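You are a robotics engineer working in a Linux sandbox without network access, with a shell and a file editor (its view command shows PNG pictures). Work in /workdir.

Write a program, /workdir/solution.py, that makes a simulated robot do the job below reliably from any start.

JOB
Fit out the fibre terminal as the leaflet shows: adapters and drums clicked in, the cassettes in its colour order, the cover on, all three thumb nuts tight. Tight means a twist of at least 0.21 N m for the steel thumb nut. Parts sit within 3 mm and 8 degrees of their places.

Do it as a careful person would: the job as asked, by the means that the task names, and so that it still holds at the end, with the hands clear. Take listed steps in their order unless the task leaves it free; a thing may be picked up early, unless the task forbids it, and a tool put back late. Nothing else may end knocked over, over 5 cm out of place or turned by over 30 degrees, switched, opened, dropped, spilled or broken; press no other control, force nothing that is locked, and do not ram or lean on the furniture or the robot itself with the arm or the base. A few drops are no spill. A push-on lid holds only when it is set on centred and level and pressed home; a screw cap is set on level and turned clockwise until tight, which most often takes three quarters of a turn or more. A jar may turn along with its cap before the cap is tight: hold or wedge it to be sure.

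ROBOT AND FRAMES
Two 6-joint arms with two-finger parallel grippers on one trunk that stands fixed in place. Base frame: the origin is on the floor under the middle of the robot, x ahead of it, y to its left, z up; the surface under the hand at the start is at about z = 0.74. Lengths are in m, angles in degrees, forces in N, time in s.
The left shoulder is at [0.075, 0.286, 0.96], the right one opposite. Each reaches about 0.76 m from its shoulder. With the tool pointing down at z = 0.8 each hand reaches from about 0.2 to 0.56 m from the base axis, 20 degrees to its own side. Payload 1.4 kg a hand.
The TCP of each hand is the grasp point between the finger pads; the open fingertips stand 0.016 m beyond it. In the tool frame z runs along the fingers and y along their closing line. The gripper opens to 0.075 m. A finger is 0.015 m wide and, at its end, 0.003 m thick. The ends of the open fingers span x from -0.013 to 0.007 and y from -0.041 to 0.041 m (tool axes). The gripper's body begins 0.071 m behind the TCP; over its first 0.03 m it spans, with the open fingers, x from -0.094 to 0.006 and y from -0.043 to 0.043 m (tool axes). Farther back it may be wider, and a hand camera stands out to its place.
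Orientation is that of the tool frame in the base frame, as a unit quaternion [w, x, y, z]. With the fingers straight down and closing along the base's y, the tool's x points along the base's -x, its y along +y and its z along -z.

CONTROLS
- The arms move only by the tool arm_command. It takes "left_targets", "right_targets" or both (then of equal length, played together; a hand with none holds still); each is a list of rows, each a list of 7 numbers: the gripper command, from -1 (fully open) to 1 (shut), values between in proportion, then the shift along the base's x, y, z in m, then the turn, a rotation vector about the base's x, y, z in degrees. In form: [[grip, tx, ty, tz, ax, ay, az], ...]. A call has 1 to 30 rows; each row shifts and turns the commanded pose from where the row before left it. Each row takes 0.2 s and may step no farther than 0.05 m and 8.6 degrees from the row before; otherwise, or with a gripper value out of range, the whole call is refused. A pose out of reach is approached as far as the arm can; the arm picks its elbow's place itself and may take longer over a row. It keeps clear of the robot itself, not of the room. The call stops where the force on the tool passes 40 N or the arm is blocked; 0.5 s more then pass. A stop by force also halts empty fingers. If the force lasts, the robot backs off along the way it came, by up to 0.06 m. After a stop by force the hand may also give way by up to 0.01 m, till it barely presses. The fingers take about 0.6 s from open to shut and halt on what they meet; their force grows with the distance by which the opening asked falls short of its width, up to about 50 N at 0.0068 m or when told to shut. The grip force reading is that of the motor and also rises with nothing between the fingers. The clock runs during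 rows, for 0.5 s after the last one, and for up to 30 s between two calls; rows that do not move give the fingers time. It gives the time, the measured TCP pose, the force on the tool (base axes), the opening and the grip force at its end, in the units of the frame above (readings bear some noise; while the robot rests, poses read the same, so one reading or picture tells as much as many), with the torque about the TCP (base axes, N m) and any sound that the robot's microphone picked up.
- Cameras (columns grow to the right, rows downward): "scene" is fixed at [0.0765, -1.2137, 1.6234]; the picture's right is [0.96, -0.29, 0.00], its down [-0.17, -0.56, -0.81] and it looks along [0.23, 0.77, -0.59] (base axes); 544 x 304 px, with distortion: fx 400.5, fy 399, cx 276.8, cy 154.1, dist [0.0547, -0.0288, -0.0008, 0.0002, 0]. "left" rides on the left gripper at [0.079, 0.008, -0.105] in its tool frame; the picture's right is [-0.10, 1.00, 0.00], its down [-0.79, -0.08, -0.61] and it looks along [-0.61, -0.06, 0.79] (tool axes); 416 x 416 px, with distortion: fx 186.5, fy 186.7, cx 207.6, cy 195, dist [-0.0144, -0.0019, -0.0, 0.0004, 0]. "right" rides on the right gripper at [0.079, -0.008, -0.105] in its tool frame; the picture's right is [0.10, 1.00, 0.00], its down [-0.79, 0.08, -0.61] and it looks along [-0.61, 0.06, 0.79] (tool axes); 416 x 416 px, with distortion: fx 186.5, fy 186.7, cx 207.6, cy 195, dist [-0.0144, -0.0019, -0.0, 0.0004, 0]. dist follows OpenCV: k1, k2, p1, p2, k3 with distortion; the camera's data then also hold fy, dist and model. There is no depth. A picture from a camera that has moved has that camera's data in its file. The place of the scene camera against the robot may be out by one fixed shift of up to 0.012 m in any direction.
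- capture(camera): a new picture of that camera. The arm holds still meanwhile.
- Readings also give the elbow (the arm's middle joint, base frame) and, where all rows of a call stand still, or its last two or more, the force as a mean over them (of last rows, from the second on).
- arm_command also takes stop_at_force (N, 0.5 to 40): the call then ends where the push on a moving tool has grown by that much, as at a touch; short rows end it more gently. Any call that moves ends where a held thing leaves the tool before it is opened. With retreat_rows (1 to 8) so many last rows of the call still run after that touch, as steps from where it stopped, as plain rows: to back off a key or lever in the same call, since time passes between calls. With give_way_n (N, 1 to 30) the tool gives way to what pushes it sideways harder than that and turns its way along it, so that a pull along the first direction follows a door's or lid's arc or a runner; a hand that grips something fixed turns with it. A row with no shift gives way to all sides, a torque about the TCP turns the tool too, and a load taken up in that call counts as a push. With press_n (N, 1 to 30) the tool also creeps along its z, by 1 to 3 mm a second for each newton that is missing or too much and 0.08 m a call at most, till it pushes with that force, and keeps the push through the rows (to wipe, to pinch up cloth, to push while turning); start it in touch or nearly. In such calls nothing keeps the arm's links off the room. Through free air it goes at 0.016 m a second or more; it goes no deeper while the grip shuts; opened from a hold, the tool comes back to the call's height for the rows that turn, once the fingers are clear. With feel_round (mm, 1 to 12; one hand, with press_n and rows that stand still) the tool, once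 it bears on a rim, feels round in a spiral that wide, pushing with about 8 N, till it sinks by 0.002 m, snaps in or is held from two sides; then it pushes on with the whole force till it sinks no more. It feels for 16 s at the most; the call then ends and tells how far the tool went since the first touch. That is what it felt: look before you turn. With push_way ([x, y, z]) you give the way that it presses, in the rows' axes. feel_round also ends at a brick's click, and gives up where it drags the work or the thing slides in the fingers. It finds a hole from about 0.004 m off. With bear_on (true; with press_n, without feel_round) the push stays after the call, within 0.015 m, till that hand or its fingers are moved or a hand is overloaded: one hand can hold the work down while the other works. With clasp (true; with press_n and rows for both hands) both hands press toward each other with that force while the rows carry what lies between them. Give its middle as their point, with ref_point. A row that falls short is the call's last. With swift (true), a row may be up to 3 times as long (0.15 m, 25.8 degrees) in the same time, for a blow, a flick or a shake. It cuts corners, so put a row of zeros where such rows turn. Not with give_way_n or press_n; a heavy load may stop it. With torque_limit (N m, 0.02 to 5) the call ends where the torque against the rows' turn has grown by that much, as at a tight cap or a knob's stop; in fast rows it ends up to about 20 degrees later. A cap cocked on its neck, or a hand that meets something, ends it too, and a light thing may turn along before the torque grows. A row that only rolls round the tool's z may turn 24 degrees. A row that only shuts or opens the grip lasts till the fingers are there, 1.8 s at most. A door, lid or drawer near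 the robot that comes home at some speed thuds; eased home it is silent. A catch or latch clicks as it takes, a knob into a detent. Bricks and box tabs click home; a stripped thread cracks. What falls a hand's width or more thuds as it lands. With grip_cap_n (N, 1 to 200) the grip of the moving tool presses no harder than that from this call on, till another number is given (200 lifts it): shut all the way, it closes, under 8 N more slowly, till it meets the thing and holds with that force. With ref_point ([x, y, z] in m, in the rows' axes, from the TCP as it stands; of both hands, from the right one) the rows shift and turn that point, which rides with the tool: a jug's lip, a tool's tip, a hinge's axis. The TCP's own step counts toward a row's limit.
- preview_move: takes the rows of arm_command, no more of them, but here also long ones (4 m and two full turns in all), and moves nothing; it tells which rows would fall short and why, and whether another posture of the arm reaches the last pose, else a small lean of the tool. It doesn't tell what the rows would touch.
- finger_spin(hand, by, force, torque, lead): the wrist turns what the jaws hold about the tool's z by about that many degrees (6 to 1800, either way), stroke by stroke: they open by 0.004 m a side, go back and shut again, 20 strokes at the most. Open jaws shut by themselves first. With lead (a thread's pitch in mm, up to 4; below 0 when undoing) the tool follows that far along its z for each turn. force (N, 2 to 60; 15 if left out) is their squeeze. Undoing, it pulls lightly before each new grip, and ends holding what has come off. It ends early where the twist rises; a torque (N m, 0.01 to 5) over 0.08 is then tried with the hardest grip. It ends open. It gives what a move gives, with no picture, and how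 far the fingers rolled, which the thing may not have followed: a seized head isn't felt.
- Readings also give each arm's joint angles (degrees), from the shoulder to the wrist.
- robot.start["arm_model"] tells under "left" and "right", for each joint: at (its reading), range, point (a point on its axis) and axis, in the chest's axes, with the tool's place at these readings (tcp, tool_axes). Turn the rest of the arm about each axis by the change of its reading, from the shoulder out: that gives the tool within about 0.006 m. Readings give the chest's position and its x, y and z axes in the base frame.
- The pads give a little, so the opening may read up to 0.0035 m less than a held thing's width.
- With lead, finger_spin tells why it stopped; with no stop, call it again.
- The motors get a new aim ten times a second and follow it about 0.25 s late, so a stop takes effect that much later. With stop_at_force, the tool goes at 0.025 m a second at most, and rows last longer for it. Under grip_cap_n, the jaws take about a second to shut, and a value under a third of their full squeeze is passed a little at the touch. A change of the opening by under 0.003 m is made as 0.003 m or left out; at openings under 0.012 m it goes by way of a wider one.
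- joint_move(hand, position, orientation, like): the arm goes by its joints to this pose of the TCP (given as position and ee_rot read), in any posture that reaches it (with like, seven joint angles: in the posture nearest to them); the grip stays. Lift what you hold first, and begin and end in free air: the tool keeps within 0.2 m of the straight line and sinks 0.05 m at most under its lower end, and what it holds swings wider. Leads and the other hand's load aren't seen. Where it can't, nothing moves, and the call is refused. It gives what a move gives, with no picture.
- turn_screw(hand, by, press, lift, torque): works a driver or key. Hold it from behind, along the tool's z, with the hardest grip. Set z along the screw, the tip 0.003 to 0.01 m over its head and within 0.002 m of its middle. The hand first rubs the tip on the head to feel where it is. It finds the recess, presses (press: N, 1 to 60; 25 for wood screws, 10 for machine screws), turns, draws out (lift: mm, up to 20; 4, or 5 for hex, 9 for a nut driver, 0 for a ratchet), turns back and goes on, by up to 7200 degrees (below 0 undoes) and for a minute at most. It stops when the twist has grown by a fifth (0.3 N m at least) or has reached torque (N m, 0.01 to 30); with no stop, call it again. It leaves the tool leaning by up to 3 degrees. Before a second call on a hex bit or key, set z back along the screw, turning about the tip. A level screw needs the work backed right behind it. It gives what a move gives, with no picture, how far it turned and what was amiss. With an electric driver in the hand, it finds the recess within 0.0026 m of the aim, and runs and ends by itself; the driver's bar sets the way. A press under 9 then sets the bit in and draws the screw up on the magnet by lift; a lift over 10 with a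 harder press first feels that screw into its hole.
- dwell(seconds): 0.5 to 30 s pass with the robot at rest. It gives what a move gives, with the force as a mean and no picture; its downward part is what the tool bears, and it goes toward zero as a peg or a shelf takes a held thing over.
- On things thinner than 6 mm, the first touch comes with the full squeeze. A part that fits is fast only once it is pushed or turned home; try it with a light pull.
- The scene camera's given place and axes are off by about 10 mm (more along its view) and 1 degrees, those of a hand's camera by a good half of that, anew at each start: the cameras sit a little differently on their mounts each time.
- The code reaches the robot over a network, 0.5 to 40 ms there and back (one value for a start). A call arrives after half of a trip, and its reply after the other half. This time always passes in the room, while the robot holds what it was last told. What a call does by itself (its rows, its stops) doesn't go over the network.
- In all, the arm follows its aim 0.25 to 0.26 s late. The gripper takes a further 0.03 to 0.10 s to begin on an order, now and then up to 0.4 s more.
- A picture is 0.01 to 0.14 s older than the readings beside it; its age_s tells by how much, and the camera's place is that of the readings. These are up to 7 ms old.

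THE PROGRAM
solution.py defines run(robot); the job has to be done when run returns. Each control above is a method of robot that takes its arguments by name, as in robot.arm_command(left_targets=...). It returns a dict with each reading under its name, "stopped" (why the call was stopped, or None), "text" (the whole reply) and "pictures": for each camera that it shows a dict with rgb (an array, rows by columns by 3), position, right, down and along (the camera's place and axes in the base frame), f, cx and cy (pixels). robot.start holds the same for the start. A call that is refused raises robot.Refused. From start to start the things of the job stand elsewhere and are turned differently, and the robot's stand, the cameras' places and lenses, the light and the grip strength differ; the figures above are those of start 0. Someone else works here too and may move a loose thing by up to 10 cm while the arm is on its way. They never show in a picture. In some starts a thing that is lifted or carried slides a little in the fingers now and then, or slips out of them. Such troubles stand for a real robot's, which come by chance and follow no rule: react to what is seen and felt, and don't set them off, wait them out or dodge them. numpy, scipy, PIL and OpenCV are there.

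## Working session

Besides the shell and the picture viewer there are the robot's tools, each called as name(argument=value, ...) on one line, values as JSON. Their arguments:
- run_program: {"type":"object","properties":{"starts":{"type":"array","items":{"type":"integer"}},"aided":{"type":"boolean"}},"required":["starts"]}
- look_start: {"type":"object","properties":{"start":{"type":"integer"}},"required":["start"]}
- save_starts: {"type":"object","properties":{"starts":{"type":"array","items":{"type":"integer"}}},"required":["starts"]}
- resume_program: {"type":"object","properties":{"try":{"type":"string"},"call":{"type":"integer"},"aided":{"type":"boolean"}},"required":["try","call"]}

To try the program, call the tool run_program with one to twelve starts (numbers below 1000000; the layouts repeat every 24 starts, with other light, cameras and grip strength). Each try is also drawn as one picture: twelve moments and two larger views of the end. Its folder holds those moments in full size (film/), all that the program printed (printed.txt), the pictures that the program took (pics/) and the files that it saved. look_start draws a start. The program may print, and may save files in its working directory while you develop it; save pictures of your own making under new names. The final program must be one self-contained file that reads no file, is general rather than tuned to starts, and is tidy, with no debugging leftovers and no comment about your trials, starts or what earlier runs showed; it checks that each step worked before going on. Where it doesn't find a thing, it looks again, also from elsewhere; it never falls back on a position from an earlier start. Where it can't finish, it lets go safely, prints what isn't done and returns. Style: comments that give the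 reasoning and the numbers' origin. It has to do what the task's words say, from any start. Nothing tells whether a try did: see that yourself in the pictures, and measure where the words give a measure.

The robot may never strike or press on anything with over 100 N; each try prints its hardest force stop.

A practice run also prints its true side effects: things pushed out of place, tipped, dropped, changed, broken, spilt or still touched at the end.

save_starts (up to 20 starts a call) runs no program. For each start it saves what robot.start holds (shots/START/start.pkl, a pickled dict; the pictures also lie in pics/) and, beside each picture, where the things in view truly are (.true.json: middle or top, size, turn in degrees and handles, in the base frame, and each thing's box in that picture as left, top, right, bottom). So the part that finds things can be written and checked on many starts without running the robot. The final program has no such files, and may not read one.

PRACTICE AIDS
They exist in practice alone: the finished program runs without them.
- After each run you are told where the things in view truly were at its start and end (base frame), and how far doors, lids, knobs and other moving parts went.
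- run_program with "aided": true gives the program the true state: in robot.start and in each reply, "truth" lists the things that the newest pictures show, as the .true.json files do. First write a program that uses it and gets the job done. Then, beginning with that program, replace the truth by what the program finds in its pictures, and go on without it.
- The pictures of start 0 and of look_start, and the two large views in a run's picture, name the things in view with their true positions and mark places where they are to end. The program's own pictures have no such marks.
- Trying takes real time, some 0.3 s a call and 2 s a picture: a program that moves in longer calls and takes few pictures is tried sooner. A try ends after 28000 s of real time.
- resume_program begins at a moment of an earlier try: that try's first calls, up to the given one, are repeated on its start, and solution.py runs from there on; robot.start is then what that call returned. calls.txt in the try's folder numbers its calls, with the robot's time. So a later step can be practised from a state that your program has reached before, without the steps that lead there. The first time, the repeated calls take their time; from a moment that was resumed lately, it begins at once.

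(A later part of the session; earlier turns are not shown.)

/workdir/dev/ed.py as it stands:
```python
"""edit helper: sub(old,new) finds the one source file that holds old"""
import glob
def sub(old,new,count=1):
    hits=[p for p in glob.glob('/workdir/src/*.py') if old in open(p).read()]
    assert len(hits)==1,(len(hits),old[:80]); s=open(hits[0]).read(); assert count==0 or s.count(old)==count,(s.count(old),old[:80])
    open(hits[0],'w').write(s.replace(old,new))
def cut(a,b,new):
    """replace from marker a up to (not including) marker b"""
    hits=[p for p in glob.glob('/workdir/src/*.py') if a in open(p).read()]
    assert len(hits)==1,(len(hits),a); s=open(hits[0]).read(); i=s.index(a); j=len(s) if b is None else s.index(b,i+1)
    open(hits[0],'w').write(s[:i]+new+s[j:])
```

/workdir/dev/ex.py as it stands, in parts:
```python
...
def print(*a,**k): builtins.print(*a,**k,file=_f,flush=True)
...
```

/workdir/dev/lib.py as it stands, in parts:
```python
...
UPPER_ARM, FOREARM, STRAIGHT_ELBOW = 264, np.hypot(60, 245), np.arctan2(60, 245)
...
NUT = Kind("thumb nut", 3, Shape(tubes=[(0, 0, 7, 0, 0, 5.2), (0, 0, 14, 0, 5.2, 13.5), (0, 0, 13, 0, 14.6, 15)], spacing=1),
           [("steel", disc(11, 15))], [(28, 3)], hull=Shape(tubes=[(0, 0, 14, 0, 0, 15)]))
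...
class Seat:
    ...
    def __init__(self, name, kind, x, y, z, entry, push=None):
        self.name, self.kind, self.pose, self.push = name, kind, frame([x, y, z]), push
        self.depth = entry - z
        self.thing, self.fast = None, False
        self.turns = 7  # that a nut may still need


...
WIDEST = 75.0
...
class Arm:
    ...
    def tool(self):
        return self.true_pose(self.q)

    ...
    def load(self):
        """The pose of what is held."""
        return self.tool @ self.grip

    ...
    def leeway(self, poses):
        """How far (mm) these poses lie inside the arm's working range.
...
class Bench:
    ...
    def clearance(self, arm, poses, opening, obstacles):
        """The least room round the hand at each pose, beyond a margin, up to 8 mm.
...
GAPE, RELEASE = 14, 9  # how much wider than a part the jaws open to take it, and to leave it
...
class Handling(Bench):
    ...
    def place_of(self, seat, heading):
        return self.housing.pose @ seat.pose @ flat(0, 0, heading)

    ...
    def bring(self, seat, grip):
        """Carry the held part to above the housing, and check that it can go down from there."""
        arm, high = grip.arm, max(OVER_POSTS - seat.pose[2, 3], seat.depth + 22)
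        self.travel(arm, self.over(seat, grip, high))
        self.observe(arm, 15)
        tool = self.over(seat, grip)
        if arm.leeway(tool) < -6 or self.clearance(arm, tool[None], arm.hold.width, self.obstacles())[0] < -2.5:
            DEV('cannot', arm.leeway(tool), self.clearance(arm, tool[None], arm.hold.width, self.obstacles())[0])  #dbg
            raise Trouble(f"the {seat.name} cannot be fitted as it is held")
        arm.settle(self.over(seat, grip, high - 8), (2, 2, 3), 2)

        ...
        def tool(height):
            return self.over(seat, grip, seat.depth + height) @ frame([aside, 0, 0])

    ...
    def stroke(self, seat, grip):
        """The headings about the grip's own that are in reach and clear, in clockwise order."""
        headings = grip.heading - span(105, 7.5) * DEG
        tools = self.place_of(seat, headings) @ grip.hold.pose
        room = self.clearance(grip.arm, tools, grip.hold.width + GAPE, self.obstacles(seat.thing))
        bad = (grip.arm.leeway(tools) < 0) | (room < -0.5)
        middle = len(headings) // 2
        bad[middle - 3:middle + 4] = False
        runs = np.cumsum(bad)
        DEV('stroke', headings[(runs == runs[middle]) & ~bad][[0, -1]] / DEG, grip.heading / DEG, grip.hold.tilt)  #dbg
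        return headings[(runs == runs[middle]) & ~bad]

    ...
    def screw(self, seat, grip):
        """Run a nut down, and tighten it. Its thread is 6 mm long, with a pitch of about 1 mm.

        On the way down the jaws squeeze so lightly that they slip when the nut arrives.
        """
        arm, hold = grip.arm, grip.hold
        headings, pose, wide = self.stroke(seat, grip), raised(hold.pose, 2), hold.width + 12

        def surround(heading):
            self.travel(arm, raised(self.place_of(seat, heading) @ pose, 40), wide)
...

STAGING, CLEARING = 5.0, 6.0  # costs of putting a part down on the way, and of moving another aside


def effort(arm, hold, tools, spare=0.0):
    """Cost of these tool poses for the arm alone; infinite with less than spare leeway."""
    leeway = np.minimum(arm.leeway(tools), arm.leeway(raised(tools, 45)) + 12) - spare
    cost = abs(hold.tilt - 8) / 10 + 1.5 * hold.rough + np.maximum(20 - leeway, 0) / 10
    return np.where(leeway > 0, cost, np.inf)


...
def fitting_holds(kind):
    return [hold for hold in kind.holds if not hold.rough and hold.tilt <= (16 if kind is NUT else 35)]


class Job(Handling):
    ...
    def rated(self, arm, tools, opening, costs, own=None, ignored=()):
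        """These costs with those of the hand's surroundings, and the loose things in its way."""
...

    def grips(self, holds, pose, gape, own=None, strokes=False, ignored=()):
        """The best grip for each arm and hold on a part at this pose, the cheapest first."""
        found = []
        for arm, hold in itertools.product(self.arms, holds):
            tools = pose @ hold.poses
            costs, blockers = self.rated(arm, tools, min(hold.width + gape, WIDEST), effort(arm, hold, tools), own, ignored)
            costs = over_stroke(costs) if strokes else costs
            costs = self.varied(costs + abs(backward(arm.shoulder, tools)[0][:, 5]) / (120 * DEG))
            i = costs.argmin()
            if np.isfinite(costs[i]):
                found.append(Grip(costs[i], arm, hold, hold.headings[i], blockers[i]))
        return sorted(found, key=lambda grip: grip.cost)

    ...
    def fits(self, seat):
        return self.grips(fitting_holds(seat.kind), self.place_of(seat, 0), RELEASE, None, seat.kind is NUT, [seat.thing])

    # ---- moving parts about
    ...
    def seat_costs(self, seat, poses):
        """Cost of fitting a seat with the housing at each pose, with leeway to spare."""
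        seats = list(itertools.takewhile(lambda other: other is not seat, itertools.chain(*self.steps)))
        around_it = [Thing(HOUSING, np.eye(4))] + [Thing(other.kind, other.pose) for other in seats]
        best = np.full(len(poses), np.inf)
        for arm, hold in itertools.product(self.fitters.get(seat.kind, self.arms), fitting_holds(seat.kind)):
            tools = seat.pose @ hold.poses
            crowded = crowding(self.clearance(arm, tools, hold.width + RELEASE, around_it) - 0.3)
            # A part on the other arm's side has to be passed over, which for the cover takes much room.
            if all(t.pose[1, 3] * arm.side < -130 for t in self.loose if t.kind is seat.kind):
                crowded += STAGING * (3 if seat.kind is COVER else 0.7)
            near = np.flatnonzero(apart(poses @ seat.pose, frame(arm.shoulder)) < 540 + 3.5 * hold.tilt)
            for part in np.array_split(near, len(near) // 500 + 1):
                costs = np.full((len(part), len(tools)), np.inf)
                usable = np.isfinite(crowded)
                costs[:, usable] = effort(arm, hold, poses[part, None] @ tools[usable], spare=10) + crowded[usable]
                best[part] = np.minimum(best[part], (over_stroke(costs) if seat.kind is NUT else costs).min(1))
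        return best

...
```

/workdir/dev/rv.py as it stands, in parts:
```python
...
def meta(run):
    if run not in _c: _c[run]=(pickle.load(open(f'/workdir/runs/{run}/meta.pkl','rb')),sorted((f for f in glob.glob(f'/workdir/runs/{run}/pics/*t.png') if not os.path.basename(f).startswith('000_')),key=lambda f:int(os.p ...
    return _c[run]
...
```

```bash
cd /workdir/runs/017_start192; awk '$1>=289 && $1<=349' calls.log | grep -v " dwe " | cut -c1-200; grep "fit_arms" log.txt | tail -1 | cut -c1-300; grep "housing \[" log.txt | tail -12
```

```text
289 543.6 arm l 17 g1.00 [239.8 141.4  60.2] [-0.2  0.4 93.5]  > [493.4 -21.9 123.8] [-3.3, 2.1, -0.6] [-0.01, 0.01, -0.05] 26.4 50.2 
292 546.5 arm l 1 g1.00 [ 3.2  2.6 -9.3] [-0.5  0.1 -1. ]  > [495.9 -18.4 108.4] [-4.5, 2.9, -1.1] [0.0, -0.02, 0.04] 26.4 50.0 
293 547.2 arm l 1 g1.00 [ 1.8 -0.   3.6] [ 0. -0. -0.]  > [500.5 -19.8 118.7] [-5.3, 4.3, -1.4] [-0.01, -0.06, 0.05] 26.4 50.1 
294 548.0 arm l 1 g1.00 [ -1.2   0.9 -11.5] [-0.  0.  0.]  > [497.2 -18.2 101.4] [6.8, -6.0, 0.3] [0.02, 0.03, -0.01] 26.4 50.1 
295 548.7 arm l 1 g1.00 [ 1.  -0.2  2.8] [ 0. -0. -0.]  > [499.4 -18.1 106.4] [-3.6, 1.7, -1.3] [0.03, -0.03, -0.03] 26.4 50.1 
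298 551.5 arm l 1 g1.00 [-0.9 -0.1 -1. ] [ 0.2 -0.4  0.1]  > [497.7 -16.7 102.3] [2.9, -1.7, 0.1] [0.01, -0.01, 0.01] 26.4 49.9 
299 552.2 arm l 1 g1.00 [-0.1 -1.3  1.6] [-0.  0.  0.]  > [497.  -18.2 103.5] [-6.6, 5.0, -1.6] [-0.03, -0.03, -0.02] 26.4 49.8 
300 553.8 arm l 5 g1.00 [ -5.2   3.5 -21. ] [ 1.1  1.7 -0. ]  > [497.1 -17.6  99.7] [2.1, -1.6, 3.2] [-0.03, 0.05, 0.01] 26.4 50.3 
301 556.9 arm l 13 g1.00 [0. 0. 0.] [-0.1  0.1  0.2]  > [498.5 -17.1  99.8] [1.9, -1.4, 1.5] [0.04, 0.01, 0.02] 26.4 50.6 
302 560.8 arm l 16 g1.00 [-4.   1.3  0. ] [   0.7   -3.5 -112.4]  > [492.7 -20.1  98.6] [-7.5, 4.7, 1.6] [0.04, -0.03, 0.0] 26.4 49.9 
303 561.5 arm l 1 g1.00 [ 3.9 -3.4 29.6] [-1.3 -1.5 -0. ]  > [492.4 -18.9 114.6] [-6.7, 4.4, -1.3] [-0.03, 0.0, 0.0] 26.4 49.7 
307 568.0 arm l 16 g1.00 [ 7.4 -2.9 -0. ] [ -3.5   8.  112.5]  > [502.  -19.9 117.3] [-6.9, 4.5, -1.0] [-0.04, 0.02, -0.03] 26.4 49.9 
308 568.8 arm l 1 g1.00 [-3.4  3.  -9.6] [-0.8  2.6 -0.2]  > [497.6 -19.4 109. ] [2.7, -1.6, 0.1] [0.02, 0.02, -0.05] 26.4 49.8 
309 569.5 arm l 1 g1.00 [ 1.1  0.2 -3. ] [ 0. -0. -0.]  > [497.3 -18.3 105. ] [-1.4, 0.4, -0.8] [0.0, -0.04, 0.03] 26.4 50.1 
312 572.4 arm l 1 g1.00 [-3.3  1.3 -1.1] [ 0.8  0.5 -0. ]  > [495.5 -17.  103. ] [3.2, -2.0, -0.2] [-0.03, 0.02, 0.04] 26.4 49.5 
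313 573.1 arm l 1 g1.00 [-0.5 -0.3  0.6] [-0.  0.  0.]  > [494.6 -16.5 102.5] [-2.0, 1.1, -0.9] [-0.03, -0.01, 0.04] 26.4 50.2 
314 574.5 arm l 4 g1.00 [ -3.3   1.9 -19.1] [1.1 1.5 0. ]  > [494.  -16.9  98.7] [-5.8, 4.3, 2.0] [0.0, -0.03, -0.02] 26.4 50.0 
315 577.6 arm l 13 g1.00 [ 0.  0. -0.] [-0.1  0.1  0.2]  > [494.7 -17.   99.1] [1.9, -1.6, 4.1] [0.02, 0.05, 0.01] 26.4 50.0 
316 581.4 arm l 16 g1.00 [-6.9 -0.1 -0.4] [   0.8   -2.9 -112.5]  > [493.7 -21.4  98.7] [-5.1, 4.4, 3.2] [-0.06, -0.07, 0.07] 26.4 50.2 
317 582.1 arm l 1 g1.00 [ 1.  -0.7 27.6] [-1.  -1.4  0. ]  > [485.9 -13.6 103.5] [1.9, -1.7, -2.9] [-0.04, -0.04, -0.01] 26.4 50.3 
320 587.5 arm l 16 g1.00 [ 8.5 -1.8  0.8] [ -4.6   7.9 111.9]  > [493.3 -20.5 113. ] [5.9, -3.4, 0.3] [-0.01, 0.06, -0.06] 26.4 49.6 
321 588.3 arm l 1 g1.00 [-0.7 -1.7 -7.8] [-0.2  0.6 -0. ]  > [492.2 -18.7 103.3] [3.8, -2.8, 0.1] [0.04, 0.03, -0.02] 26.0 49.8 
322 589.0 arm l 1 g1.00 [0.1 0.2 0.3] [ 0. -0. -0.]  > [492.  -18.6 102.9] [0.1, 0.0, -1.3] [0.01, -0.02, -0.02] 26.0 49.9 
325 591.9 arm l 1 g1.00 [-1.   1.8 -0.5] [ 1.4 -0.5  0.2]  > [493.5 -17.5 106.3] [-3.2, 1.9, -0.9] [-0.07, -0.04, -0.01] 26.0 49.8 
326 592.6 arm l 1 g1.00 [ 0.  -0.7 -1.8] [-0.  0.  0.]  > [491.8 -16.4 100.3] [2.3, -2.7, -0.9] [-0.02, 0.05, 0.0] 26.0 49.9 
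327 594.0 arm l 4 g1.00 [ -3.3   2.  -17.9] [1.1 1.4 0. ]  > [491.5 -16.5  99. ] [2.4, -1.8, 2.6] [0.0, 0.06, 0.02] 26.0 49.6 
328 597.1 arm l 13 g1.00 [ 0.  0. -0.] [-0.1  0.1  0.2]  > [491.7 -17.   99.1] [3.9, -3.4, 6.0] [0.04, 0.06, 0.0] 26.0 50.1 
329 600.9 arm l 16 g1.00 [-5.   1.9 -0.3] [   0.9   -2.9 -112.5]  > [495.3 -18.9  99.6] [5.8, -4.6, 5.0] [0.05, 0.04, 0.08] 26.0 49.6 
330 601.6 arm l 1 g1.00 [ 0.4 -1.6 27.2] [-1.  -1.4  0. ]  > [484.9 -12.6 105.1] [1.0, -0.6, -1.3] [-0.01, -0.05, 0.03] 26.0 49.9 
333 607.0 arm l 16 g1.00 [ 6.6 -2.7  0.1] [ -4.3   8.  111.9]  > [488.7 -18.6 107.3] [4.2, -3.1, 0.2] [0.02, 0.05, -0.05] 26.0 49.7 
334 607.7 arm l 1 g1.00 [ 2.4  0.5 -6.8] [-0.   0.1 -0. ]  > [491.4 -18.2 107.6] [-6.0, 3.4, -1.3] [-0.01, 0.0, 0.01] 26.0 49.8 
335 608.5 arm l 1 g1.00 [ 1.1  0.5 -2.3] [ 0. -0. -0.]  > [493.  -18.3 105.3] [4.1, -3.1, 0.0] [0.03, 0.05, 0.02] 26.0 50.3 
338 611.6 arm l 1 g1.00 [ 0.8  3.  -1.7] [ 1.3 -0.5  0.3]  > [494.7 -14.8 101.9] [-5.6, 4.5, -0.9] [-0.04, -0.02, 0.0] 26.0 49.8 
339 612.3 arm l 1 g1.00 [-0.4 -0.2  0.7] [-0.  0.  0.]  > [494.8 -15.3 102.4] [-1.7, 2.1, -1.0] [-0.02, 0.0, -0.01] 26.0 50.0 
340 613.7 arm l 4 g1.00 [ -3.    2.2 -18.7] [1.1 1.4 0. ]  > [494.6 -15.3  98.6] [-3.1, 1.9, 2.5] [-0.02, -0.01, -0.01] 26.0 50.0 
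341 617.0 arm l 13 g1.00 [ 0.  0. -0.] [-0.1  0.1  0.2]  > [496.3 -15.6  99.4] [6.1, -5.2, 4.3] [0.04, 0.05, 0.04] 26.0 50.0 
342 620.9 arm l 16 g1.00 [-7.5 -1.5 -0.3] [   0.8   -2.9 -112.5]  > [494.5 -22.8  99.7] [7.0, -4.3, 4.1] [0.03, 0.1, 0.06] 26.0 50.0 
343 621.6 arm l 1 g1.00 [ 2.   0.1 26.3] [-1.  -1.5  0. ]  > [485.9 -15.1 101.3] [2.8, -2.1, -1.6] [-0.08, -0.04, -0.02] 26.4 49.6 
346 627.1 arm l 16 g1.00 [8.7 0.8 1.1] [ -4.2   7.9 112.2]  > [493.  -14.2 108. ] [-7.3, 4.5, -1.1] [-0.04, -0.02, -0.03] 26.4 50.2 
347 628.0 arm l 2 g1.00 [ 17.9 -14.8  -2.6] [ 2.1 -7.9  0.5]  > [512.6 -26.2 108.1] [-6.8, 5.1, -1.4] [-0.08, -0.07, 0.0] 26.4 49.9 
348 628.8 arm l 1 g1.00 [ 0.6  0.4 -0.7] [ 0. -0. -0.]  > [513.6 -26.7 107.9] [-2.5, 1.9, -0.7] [-0.01, -0.01, -0.01] 26.4 49.5 
349 629.5 arm l 1 g1.00 [-3.8  2.8 15.7] [ 0.  0. -0.]  > [509.9 -24.  114.8] [1.2, -0.8, -1.4] [-0.06, -0.01, -0.03] 26.4 49.8 
[78s c50 p15] fit_arms 16 [ 485.4 -118. ] [-91.3   0.8   0.3   0.6   2.2  -0.7   3.3   0.1   0.    0.1   0.2  -0.3   0.6  -0.3  -2.1  -0.3   0.2   0.1  -0.1] rms [1.  0.8 0.4 0.3 0.7 0.4 1.  0.7 0.4 0.4 0.4 0.7 0.9 0.8 0.9 0.7]
[550s c297 p61] housing [-0.1 -0.4 -0.1  0.   0.1  0.1] 0.58
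[550s c297 p61] housing [-0.1 -0.4 -0.1  0.   0.1  0.1] 0.58
[564s c306 p62] housing [ 3.6  2.7  1.4 -0.6 -0.8  0.4] 0.72
[570s c311 p63] housing [-2.  -1.8 -1.2  0.5  1.2 -0. ] 0.57
[570s c311 p63] housing [-2.  -1.8 -1.2  0.5  1.2 -0. ] 0.57
[583s c319 p64] housing [ 3.5  0.1  2.4 -0.2 -1.4 -0.2] 0.7
[590s c324 p65] housing [-3.1  0.  -2.3  0.2  1.4  0.1] 0.56
[590s c324 p65] housing [-3.1  0.  -2.3  0.2  1.4  0.1] 0.56
[603s c332 p66] housing [ 3.4 -0.6  1.9 -0.4 -1.3 -0.2] 0.72
[610s c337 p67] housing [-4.1  0.7 -2.1  0.3  1.3  0.2] 0.59
[610s c337 p67] housing [-4.1  0.7 -2.1  0.3  1.3  0.2] 0.59
[623s c345 p68] housing [ 0.3 -0.3  2.4 -0.3 -1.3  0.1] 0.7
```

```bash
cd /workdir/dev; export OMP_NUM_THREADS=1 OPENBLAS_NUM_THREADS=1; python rv.py 017_start192 61 62 63 64 65 66 k=2 n=3 2>&1 | tail -3
```

```text
(no output)
```

View /workdir/v/a.png

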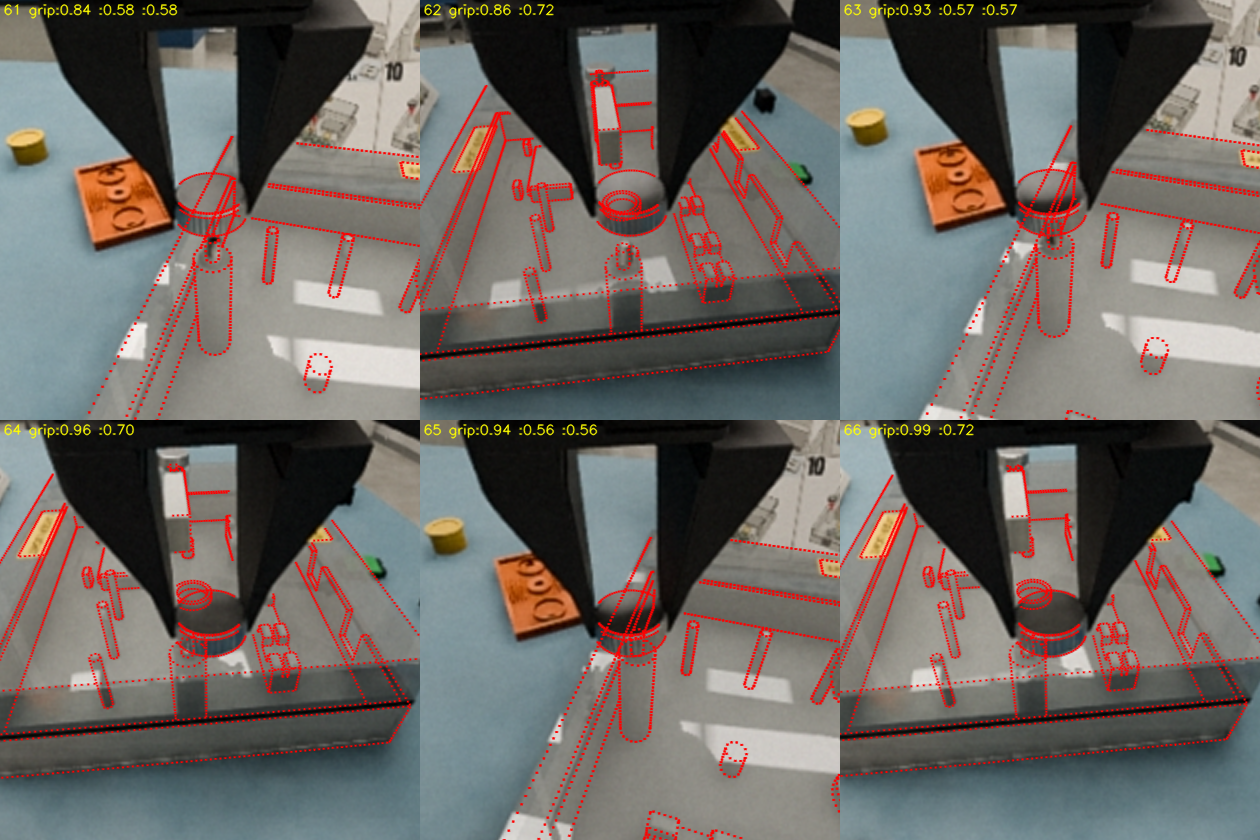

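```bash
cd /workdir/dev; export OMP_NUM_THREADS=1 OPENBLAS_NUM_THREADS=1; python - <<'E'
import pickle,numpy as np
from lib import *
m=pickle.load(open('../runs/017_start192/meta.pkl','rb'))
for i in list(range(30,42))+list(range(57,71)):
    print(i,m[i]['arm'],np.degrees(m[i]['q']), 'bend',round(np.degrees(m[i]['q'][2]-STRAIGHT_ELBOW),1))
print(np.degrees(m[-1]['offsets']))
E
grep -n "^arm_command\|^30[0-9]\|^317" ../runs/017_start192/calls.txt | head -5 | cut -c1-300
```

```text
30 right [-16.   50.8  67.9  60.4  10.   77.3] bend 54.2
31 right [ 25.   48.   58.8  70.   -5.  -63.1] bend 45.0
32 right [ 25.1  49.2  65.   62.8  -4.9 -63.1] bend 51.2
33 right [ 25.3  50.5  65.7  61.3  -4.8 -63.1] bend 52.0
34 right [ 25.2  49.3  56.3  72.1  -4.8 -63.1] bend 42.5
35 right [-44.9  40.5  85.6  45.6   1.9   0.3] bend 71.9
36 right [-45.3  44.6  89.4  37.8   1.8   0.1] bend 75.6
37 right [-45.4  43.5  88.   41.1   1.9  -0.2] bend 74.2
38 right [  9.8  41.   76.2  54.7   0.5 -11. ] bend 62.4
39 right [  9.5  40.6  80.3  49.2   0.1 -11.6] bend 66.6
40 right [ 6.9 40.2 82.7 59.1 11.5 98.2] bend 68.9
41 right [  10.6   37.2   79.4   66.4   -6.1 -107. ] bend 65.6
57 left [-66.7  48.7  69.9  42.    3.2   5.4] bend 56.2
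58 left [-66.7  53.   72.2  35.6   3.2   5.4] bend 58.4
59 left [-66.5  52.1  71.1  38.6   3.5   5.8] bend 57.4
60 left [-36.9  62.9  34.8  68.6 -13.3 -56.2] bend 21.0
61 left [-36.   63.2  38.1  64.6 -12.6 -54.7] bend 24.3
62 left [-35.   65.6  31.2  71.3  16.8  56. ] bend 17.5
63 left [-35.4  65.7  33.4  68.2 -10.  -55. ] bend 19.7
64 left [-36.1  66.2  32.7  71.6  13.2  54.9] bend 18.9
65 left [-35.2  65.7  34.   68.6  -8.5 -54.7] bend 20.3
66 left [-36.2  66.1  32.5  72.1  12.6  55. ] bend 18.7
67 left [-35.1  65.9  33.1  69.2  -8.2 -54.4] bend 19.3
68 left [-36.2  66.1  33.4  70.7  13.   55.2] bend 19.6
69 left [-21.8  35.2  98.3  22.3  -7.1 -23.1] bend 84.5
70 left [-21.6  36.6  97.5  23.   -6.4 -23. ] bend 83.8
[ 0.8  0.3  0.6  2.2 -0.7  3.3]
300:300 553.8 s arm_command
301:301 556.9 s arm_command
302:302 560.8 s arm_command
303:303 561.5 s arm_command
304:304 562.5 s dwell
```

```bash
cd /workdir/dev; export OMP_NUM_THREADS=1 OPENBLAS_NUM_THREADS=1; python - <<'E'
from ed import *
sub('''    def grips(self, holds, pose, gape, own=None, strokes=False, ignored=()):''','''    def grips(self, holds, pose, gape, own=None, spare=0.0, strokes=False, ignored=()):''')
sub('''            costs, blockers = self.rated(arm, tools, min(hold.width + gape, WIDEST), effort(arm, hold, tools), own, ignored)
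''','''            costs = effort(arm, hold, tools, spare)
            costs, blockers = self.rated(arm, tools, min(hold.width + gape, WIDEST), costs, own, ignored)
''')
sub('''        return self.grips(fitting_holds(seat.kind), self.place_of(seat, 0), RELEASE, None, seat.kind is NUT, [seat.thing])''',
'''        return self.grips(fitting_holds(seat.kind), self.place_of(seat, 0), RELEASE,
                          spare=SPARE, strokes=seat.kind is NUT, ignored=[seat.thing])''')
sub('''STAGING, CLEARING = 5.0, 6.0  # costs of putting a part down on the way, and of moving another aside
''','''STAGING, CLEARING = 5.0, 6.0  # costs of putting a part down on the way, and of moving another aside
SPARE = 7  # leeway that fitting needs: the two arms see a place up to so many mm apart
''')
sub('''poses[part, None] @ tools[usable], spare=10)''','''poses[part, None] @ tools[usable], 2 * SPARE)''')
sub('''if arm.leeway(tool) < -6 or self.clearance(arm, tool[None], arm.hold.width''','''if arm.leeway(tool) < 0 or self.clearance(arm, tool[None], arm.hold.width''')
sub('''bad = (grip.arm.leeway(tools) < 0) | (room < -0.5)''','''bad = (grip.arm.leeway(tools) < 6) | (room < -0.5)''')
sub('''        self.turns = 7  # that''','''        self.turns = 7.3  # that''')
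sub('''Its thread is 6 mm long, with a pitch of about 1 mm.''','''Its thread is 6 mm long, with a pitch of about 0.8 mm.''')
E
cd ..; ./build; cd dev; cat mock.py | head -80; time python mock.py 0 2>&1 | tail -5
```

```text
from lib import *; import traceback,lib,pickle,sys,time,io,glob
ST={}
for f in ("stock_96.pkl","stock_1.pkl"): ST.update({k%24:v for k,v in pickle.load(open(f,"rb")).items()})
K={k.name:k for k in KINDS}
class Rb: Refused=KeyError; start=pickle.load(open('/workdir/shots/0/start.pkl','rb'))
class Mock(Job):
    def calibrate(s): pass
    def survey(s): return []
    def map_table(s,_): pass
    def take_stock(s,_): pass
    def lose(s,t,why): raise Trouble(t.kind.name+why)
    def complete_stock(s): pass
    def park(s,a): pass
    def take(s,t,g): g.arm.thing=t; g.arm.hold=g.hold; t.held=True; s.note('')
    def note(s,x): s.acts.append(x) if x else 0
    def put(s,arm,pose): t=arm.thing; t.held=False; arm.thing=None; t.pose=pose; s.note('s:'+t.kind.name[:2]+t.kind.name.split()[-1][:3])
    def fit(s,seat,g): t=g.arm.thing; t.held=False; g.arm.thing=None; t.seat=seat; seat.thing=t; seat.fast=True; s.set_housing(s.housing.pose); s.worst=max(s.worst,(round(float(g.cost),1),seat.name,g.hold.tilt))
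    def start_thread(s,seat,g): s.fit(seat,g)
    def rake(s,t,arm,tool,shift): t.pose=s.trail(t,apply(tool,TIP[:3,3]),shift)[-1]; s.note('r:'+t.kind.name[:2]+t.kind.name.split()[-1][:3])
    def slide(s,g,path): s.note(f'H{apart(path[0],path[-1]):.0f}/{wrapped(yaw_of(path[-1])-yaw_of(path[0]))/DEG:.0f}'); s.set_housing(path[-1])
def setup(st):
    d=ST[st]; j=Mock(Rb); j.acts=[]; j.worst=(0,'',0); j.housing.pose=d['H']; j.table=d['table']; j.strip=Thing(STRIP,d['strip']); j.leaflet=Thing(LEAFLET,d['leaflet']); j.fixtures+=[j.strip,j.leaflet]
    j.things=[Thing(K[n],p) for n,p in d['things']]
    EXTRA={14:[('cover',flat(540,-425,-100*DEG))],22:[('cover',flat(530,-480,-88*DEG))],18:[('cover',flat(520,-500,0))],2:[('thumb nut',flat(715,-20))],23:[('capsule',flat(470,-400))]}
    for n,p in EXTRA.get(st,[]):
        if sum(t.kind is K[n] for t in j.things)<K[n].count: j.things.append(Thing(K[n],p))
    return j
if __name__=='__main__':
    v='v' in sys.argv
    for st in [int(a) for a in sys.argv[1:] if a!='v']:
        j=setup(st); DEV.f=None if v else io.StringIO(); t=time.time(); msgs=[]; lib.print=lambda *a: msgs.append(str(a[-1])); DEV.crash=lambda: (print(traceback.format_exc()),sys.exit())
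        j.work()
        print(st,f'{time.time()-t:.0f}s',' '.join(j.acts)[:260],j.worst,[s.name for s in sum(j.open_steps(),[])][:1],set(msgs) or '',flush=True)
0 10s s:spspl s:orcas s:grcas s:brcas s:drdru (6.1, 'stack nut', 16) [] 
real	0m11.395s
user	0m11.160s
sys	0m0.188s
```

```bash
cd /workdir/dev; export OMP_NUM_THREADS=1 OPENBLAS_NUM_THREADS=1; (python mock.py 1 2 3 4 5 7 8 9 12 13 > /tmp/m1.txt 2>&1 &  python mock.py 14 15 16 17 18 19 20 22 23 > /tmp/m2.txt 2>&1; wait); cat /tmp/m1.txt /tmp/m2.txt | cut -c1-330
```

```text
1 16s H51/50 H62/30 s:spspl r:orcas r:brcas s:drdru r:drdru s:drdru H62/-70 H32/-10 s:thnut (4.4, 'left cover nut', 16) [] 
2 18s s:grada H32/0 s:grada r:grcas s:grcas H40/0 s:cocov s:cocov s:cocov s:cocov s:cocov s:cocov s:cocov s:cocov r:thnut H136/-50 s:thnut (4.8, 'right drum', 35) [] 
3 20s s:spspl r:orcas r:blcas r:blcas s:orcas r:brcas H51/0 (6.6, 'splitter', 28) [] 
4 16s s:grcas s:thnut H62/10 s:orcas (4.8, 'brown cassette', 35) [] 
5 19s H51/50 r:orcas s:drdru r:brcas s:drdru (6.0, 'right cover nut', 16) [] 
7 67s s:thnut H52/0 s:grada s:thnut H16/-20 r:brcas H48/-60 H26/-30 H32/-80 H38/-70 H16/-10 r:orcas H51/30 H48/40 s:drdru H16/-70 H16/0 H16/0 H16/0 H16/0 H16/0 H16/0 H16/0 H16/0 H16/0 H20/0 H0/-10 H20/-10 H16/0 H43/10 H343/110 s:thnut r:cocov s:cocov s:cocov s:cocov (6.0, 'cover', 35) [] 
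8 14s H32/0 s:thnut r:thnut H60/-10 s:thnut (4.9, 'brown cassette', 35) [] 
9 14s s:thnut H62/-60 s:grada r:orcas r:grcas r:orcas r:brcas H26/50 (4.9, 'splitter', 35) [] 
12 22s H43/0 H20/-10 s:blcas r:orcas r:orcas s:grcas r:orcas s:orcas s:grcas r:brcas s:brcas H141/90 H26/10 s:cacap s:grgro s:thnut r:cocov H140/-10 s:thnut (6.1, 'brown cassette', 35) [] 
13 19s H48/10 s:thnut H51/-10 s:grada s:grada r:orcas s:orcas H101/100 H20/10 r:blcas r:brcas s:cacap H144/-50 s:drdru s:thnut H77/-20 s:cocov s:thnut (5.1, 'right cover nut', 16) [] 
14 16s H62/-10 s:grcas r:brcas s:thnut s:thnut (5.0, 'brown cassette', 35) [] 
15 14s s:spspl s:grgro H62/50 s:brcas s:drdru s:thnut (6.8, 'splitter', 28) [] 
16 16s s:blcas r:orcas s:orcas r:grcas s:grcas s:brcas H26/10 s:drdru s:thnut (6.0, 'stack nut', 16) [] 
17 15s s:blcas r:orcas r:grcas r:orcas s:drdru H62/-80 r:drdru s:drdru r:cocov s:thnut (6.5, 'orange cassette', 35) [] 
18 9s s:grcas r:brcas s:thnut (5.6, 'orange cassette', 28) [] 
19 16s H48/0 r:orcas s:brcas (4.0, 'stack nut', 8) [] 
20 19s s:spspl s:blcas s:orcas s:grcas r:brcas s:brcas H62/10 s:thnut (6.3, 'brown cassette', 35) [] 
22 14s H26/60 r:orcas r:brcas s:drdru (4.1, 'right cover nut', 16) [] 
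23 23s s:grada r:cocov s:grgro s:thnut r:cocov s:grgro r:cocov s:cocov H68/-30 H26/100 H48/40 r:blcas r:orcas r:orcas r:grcas r:orcas s:orcas r:brcas s:drdru H242/70 s:cocov s:thnut s:thnut (6.0, 'left cover nut', 16) [] 
```

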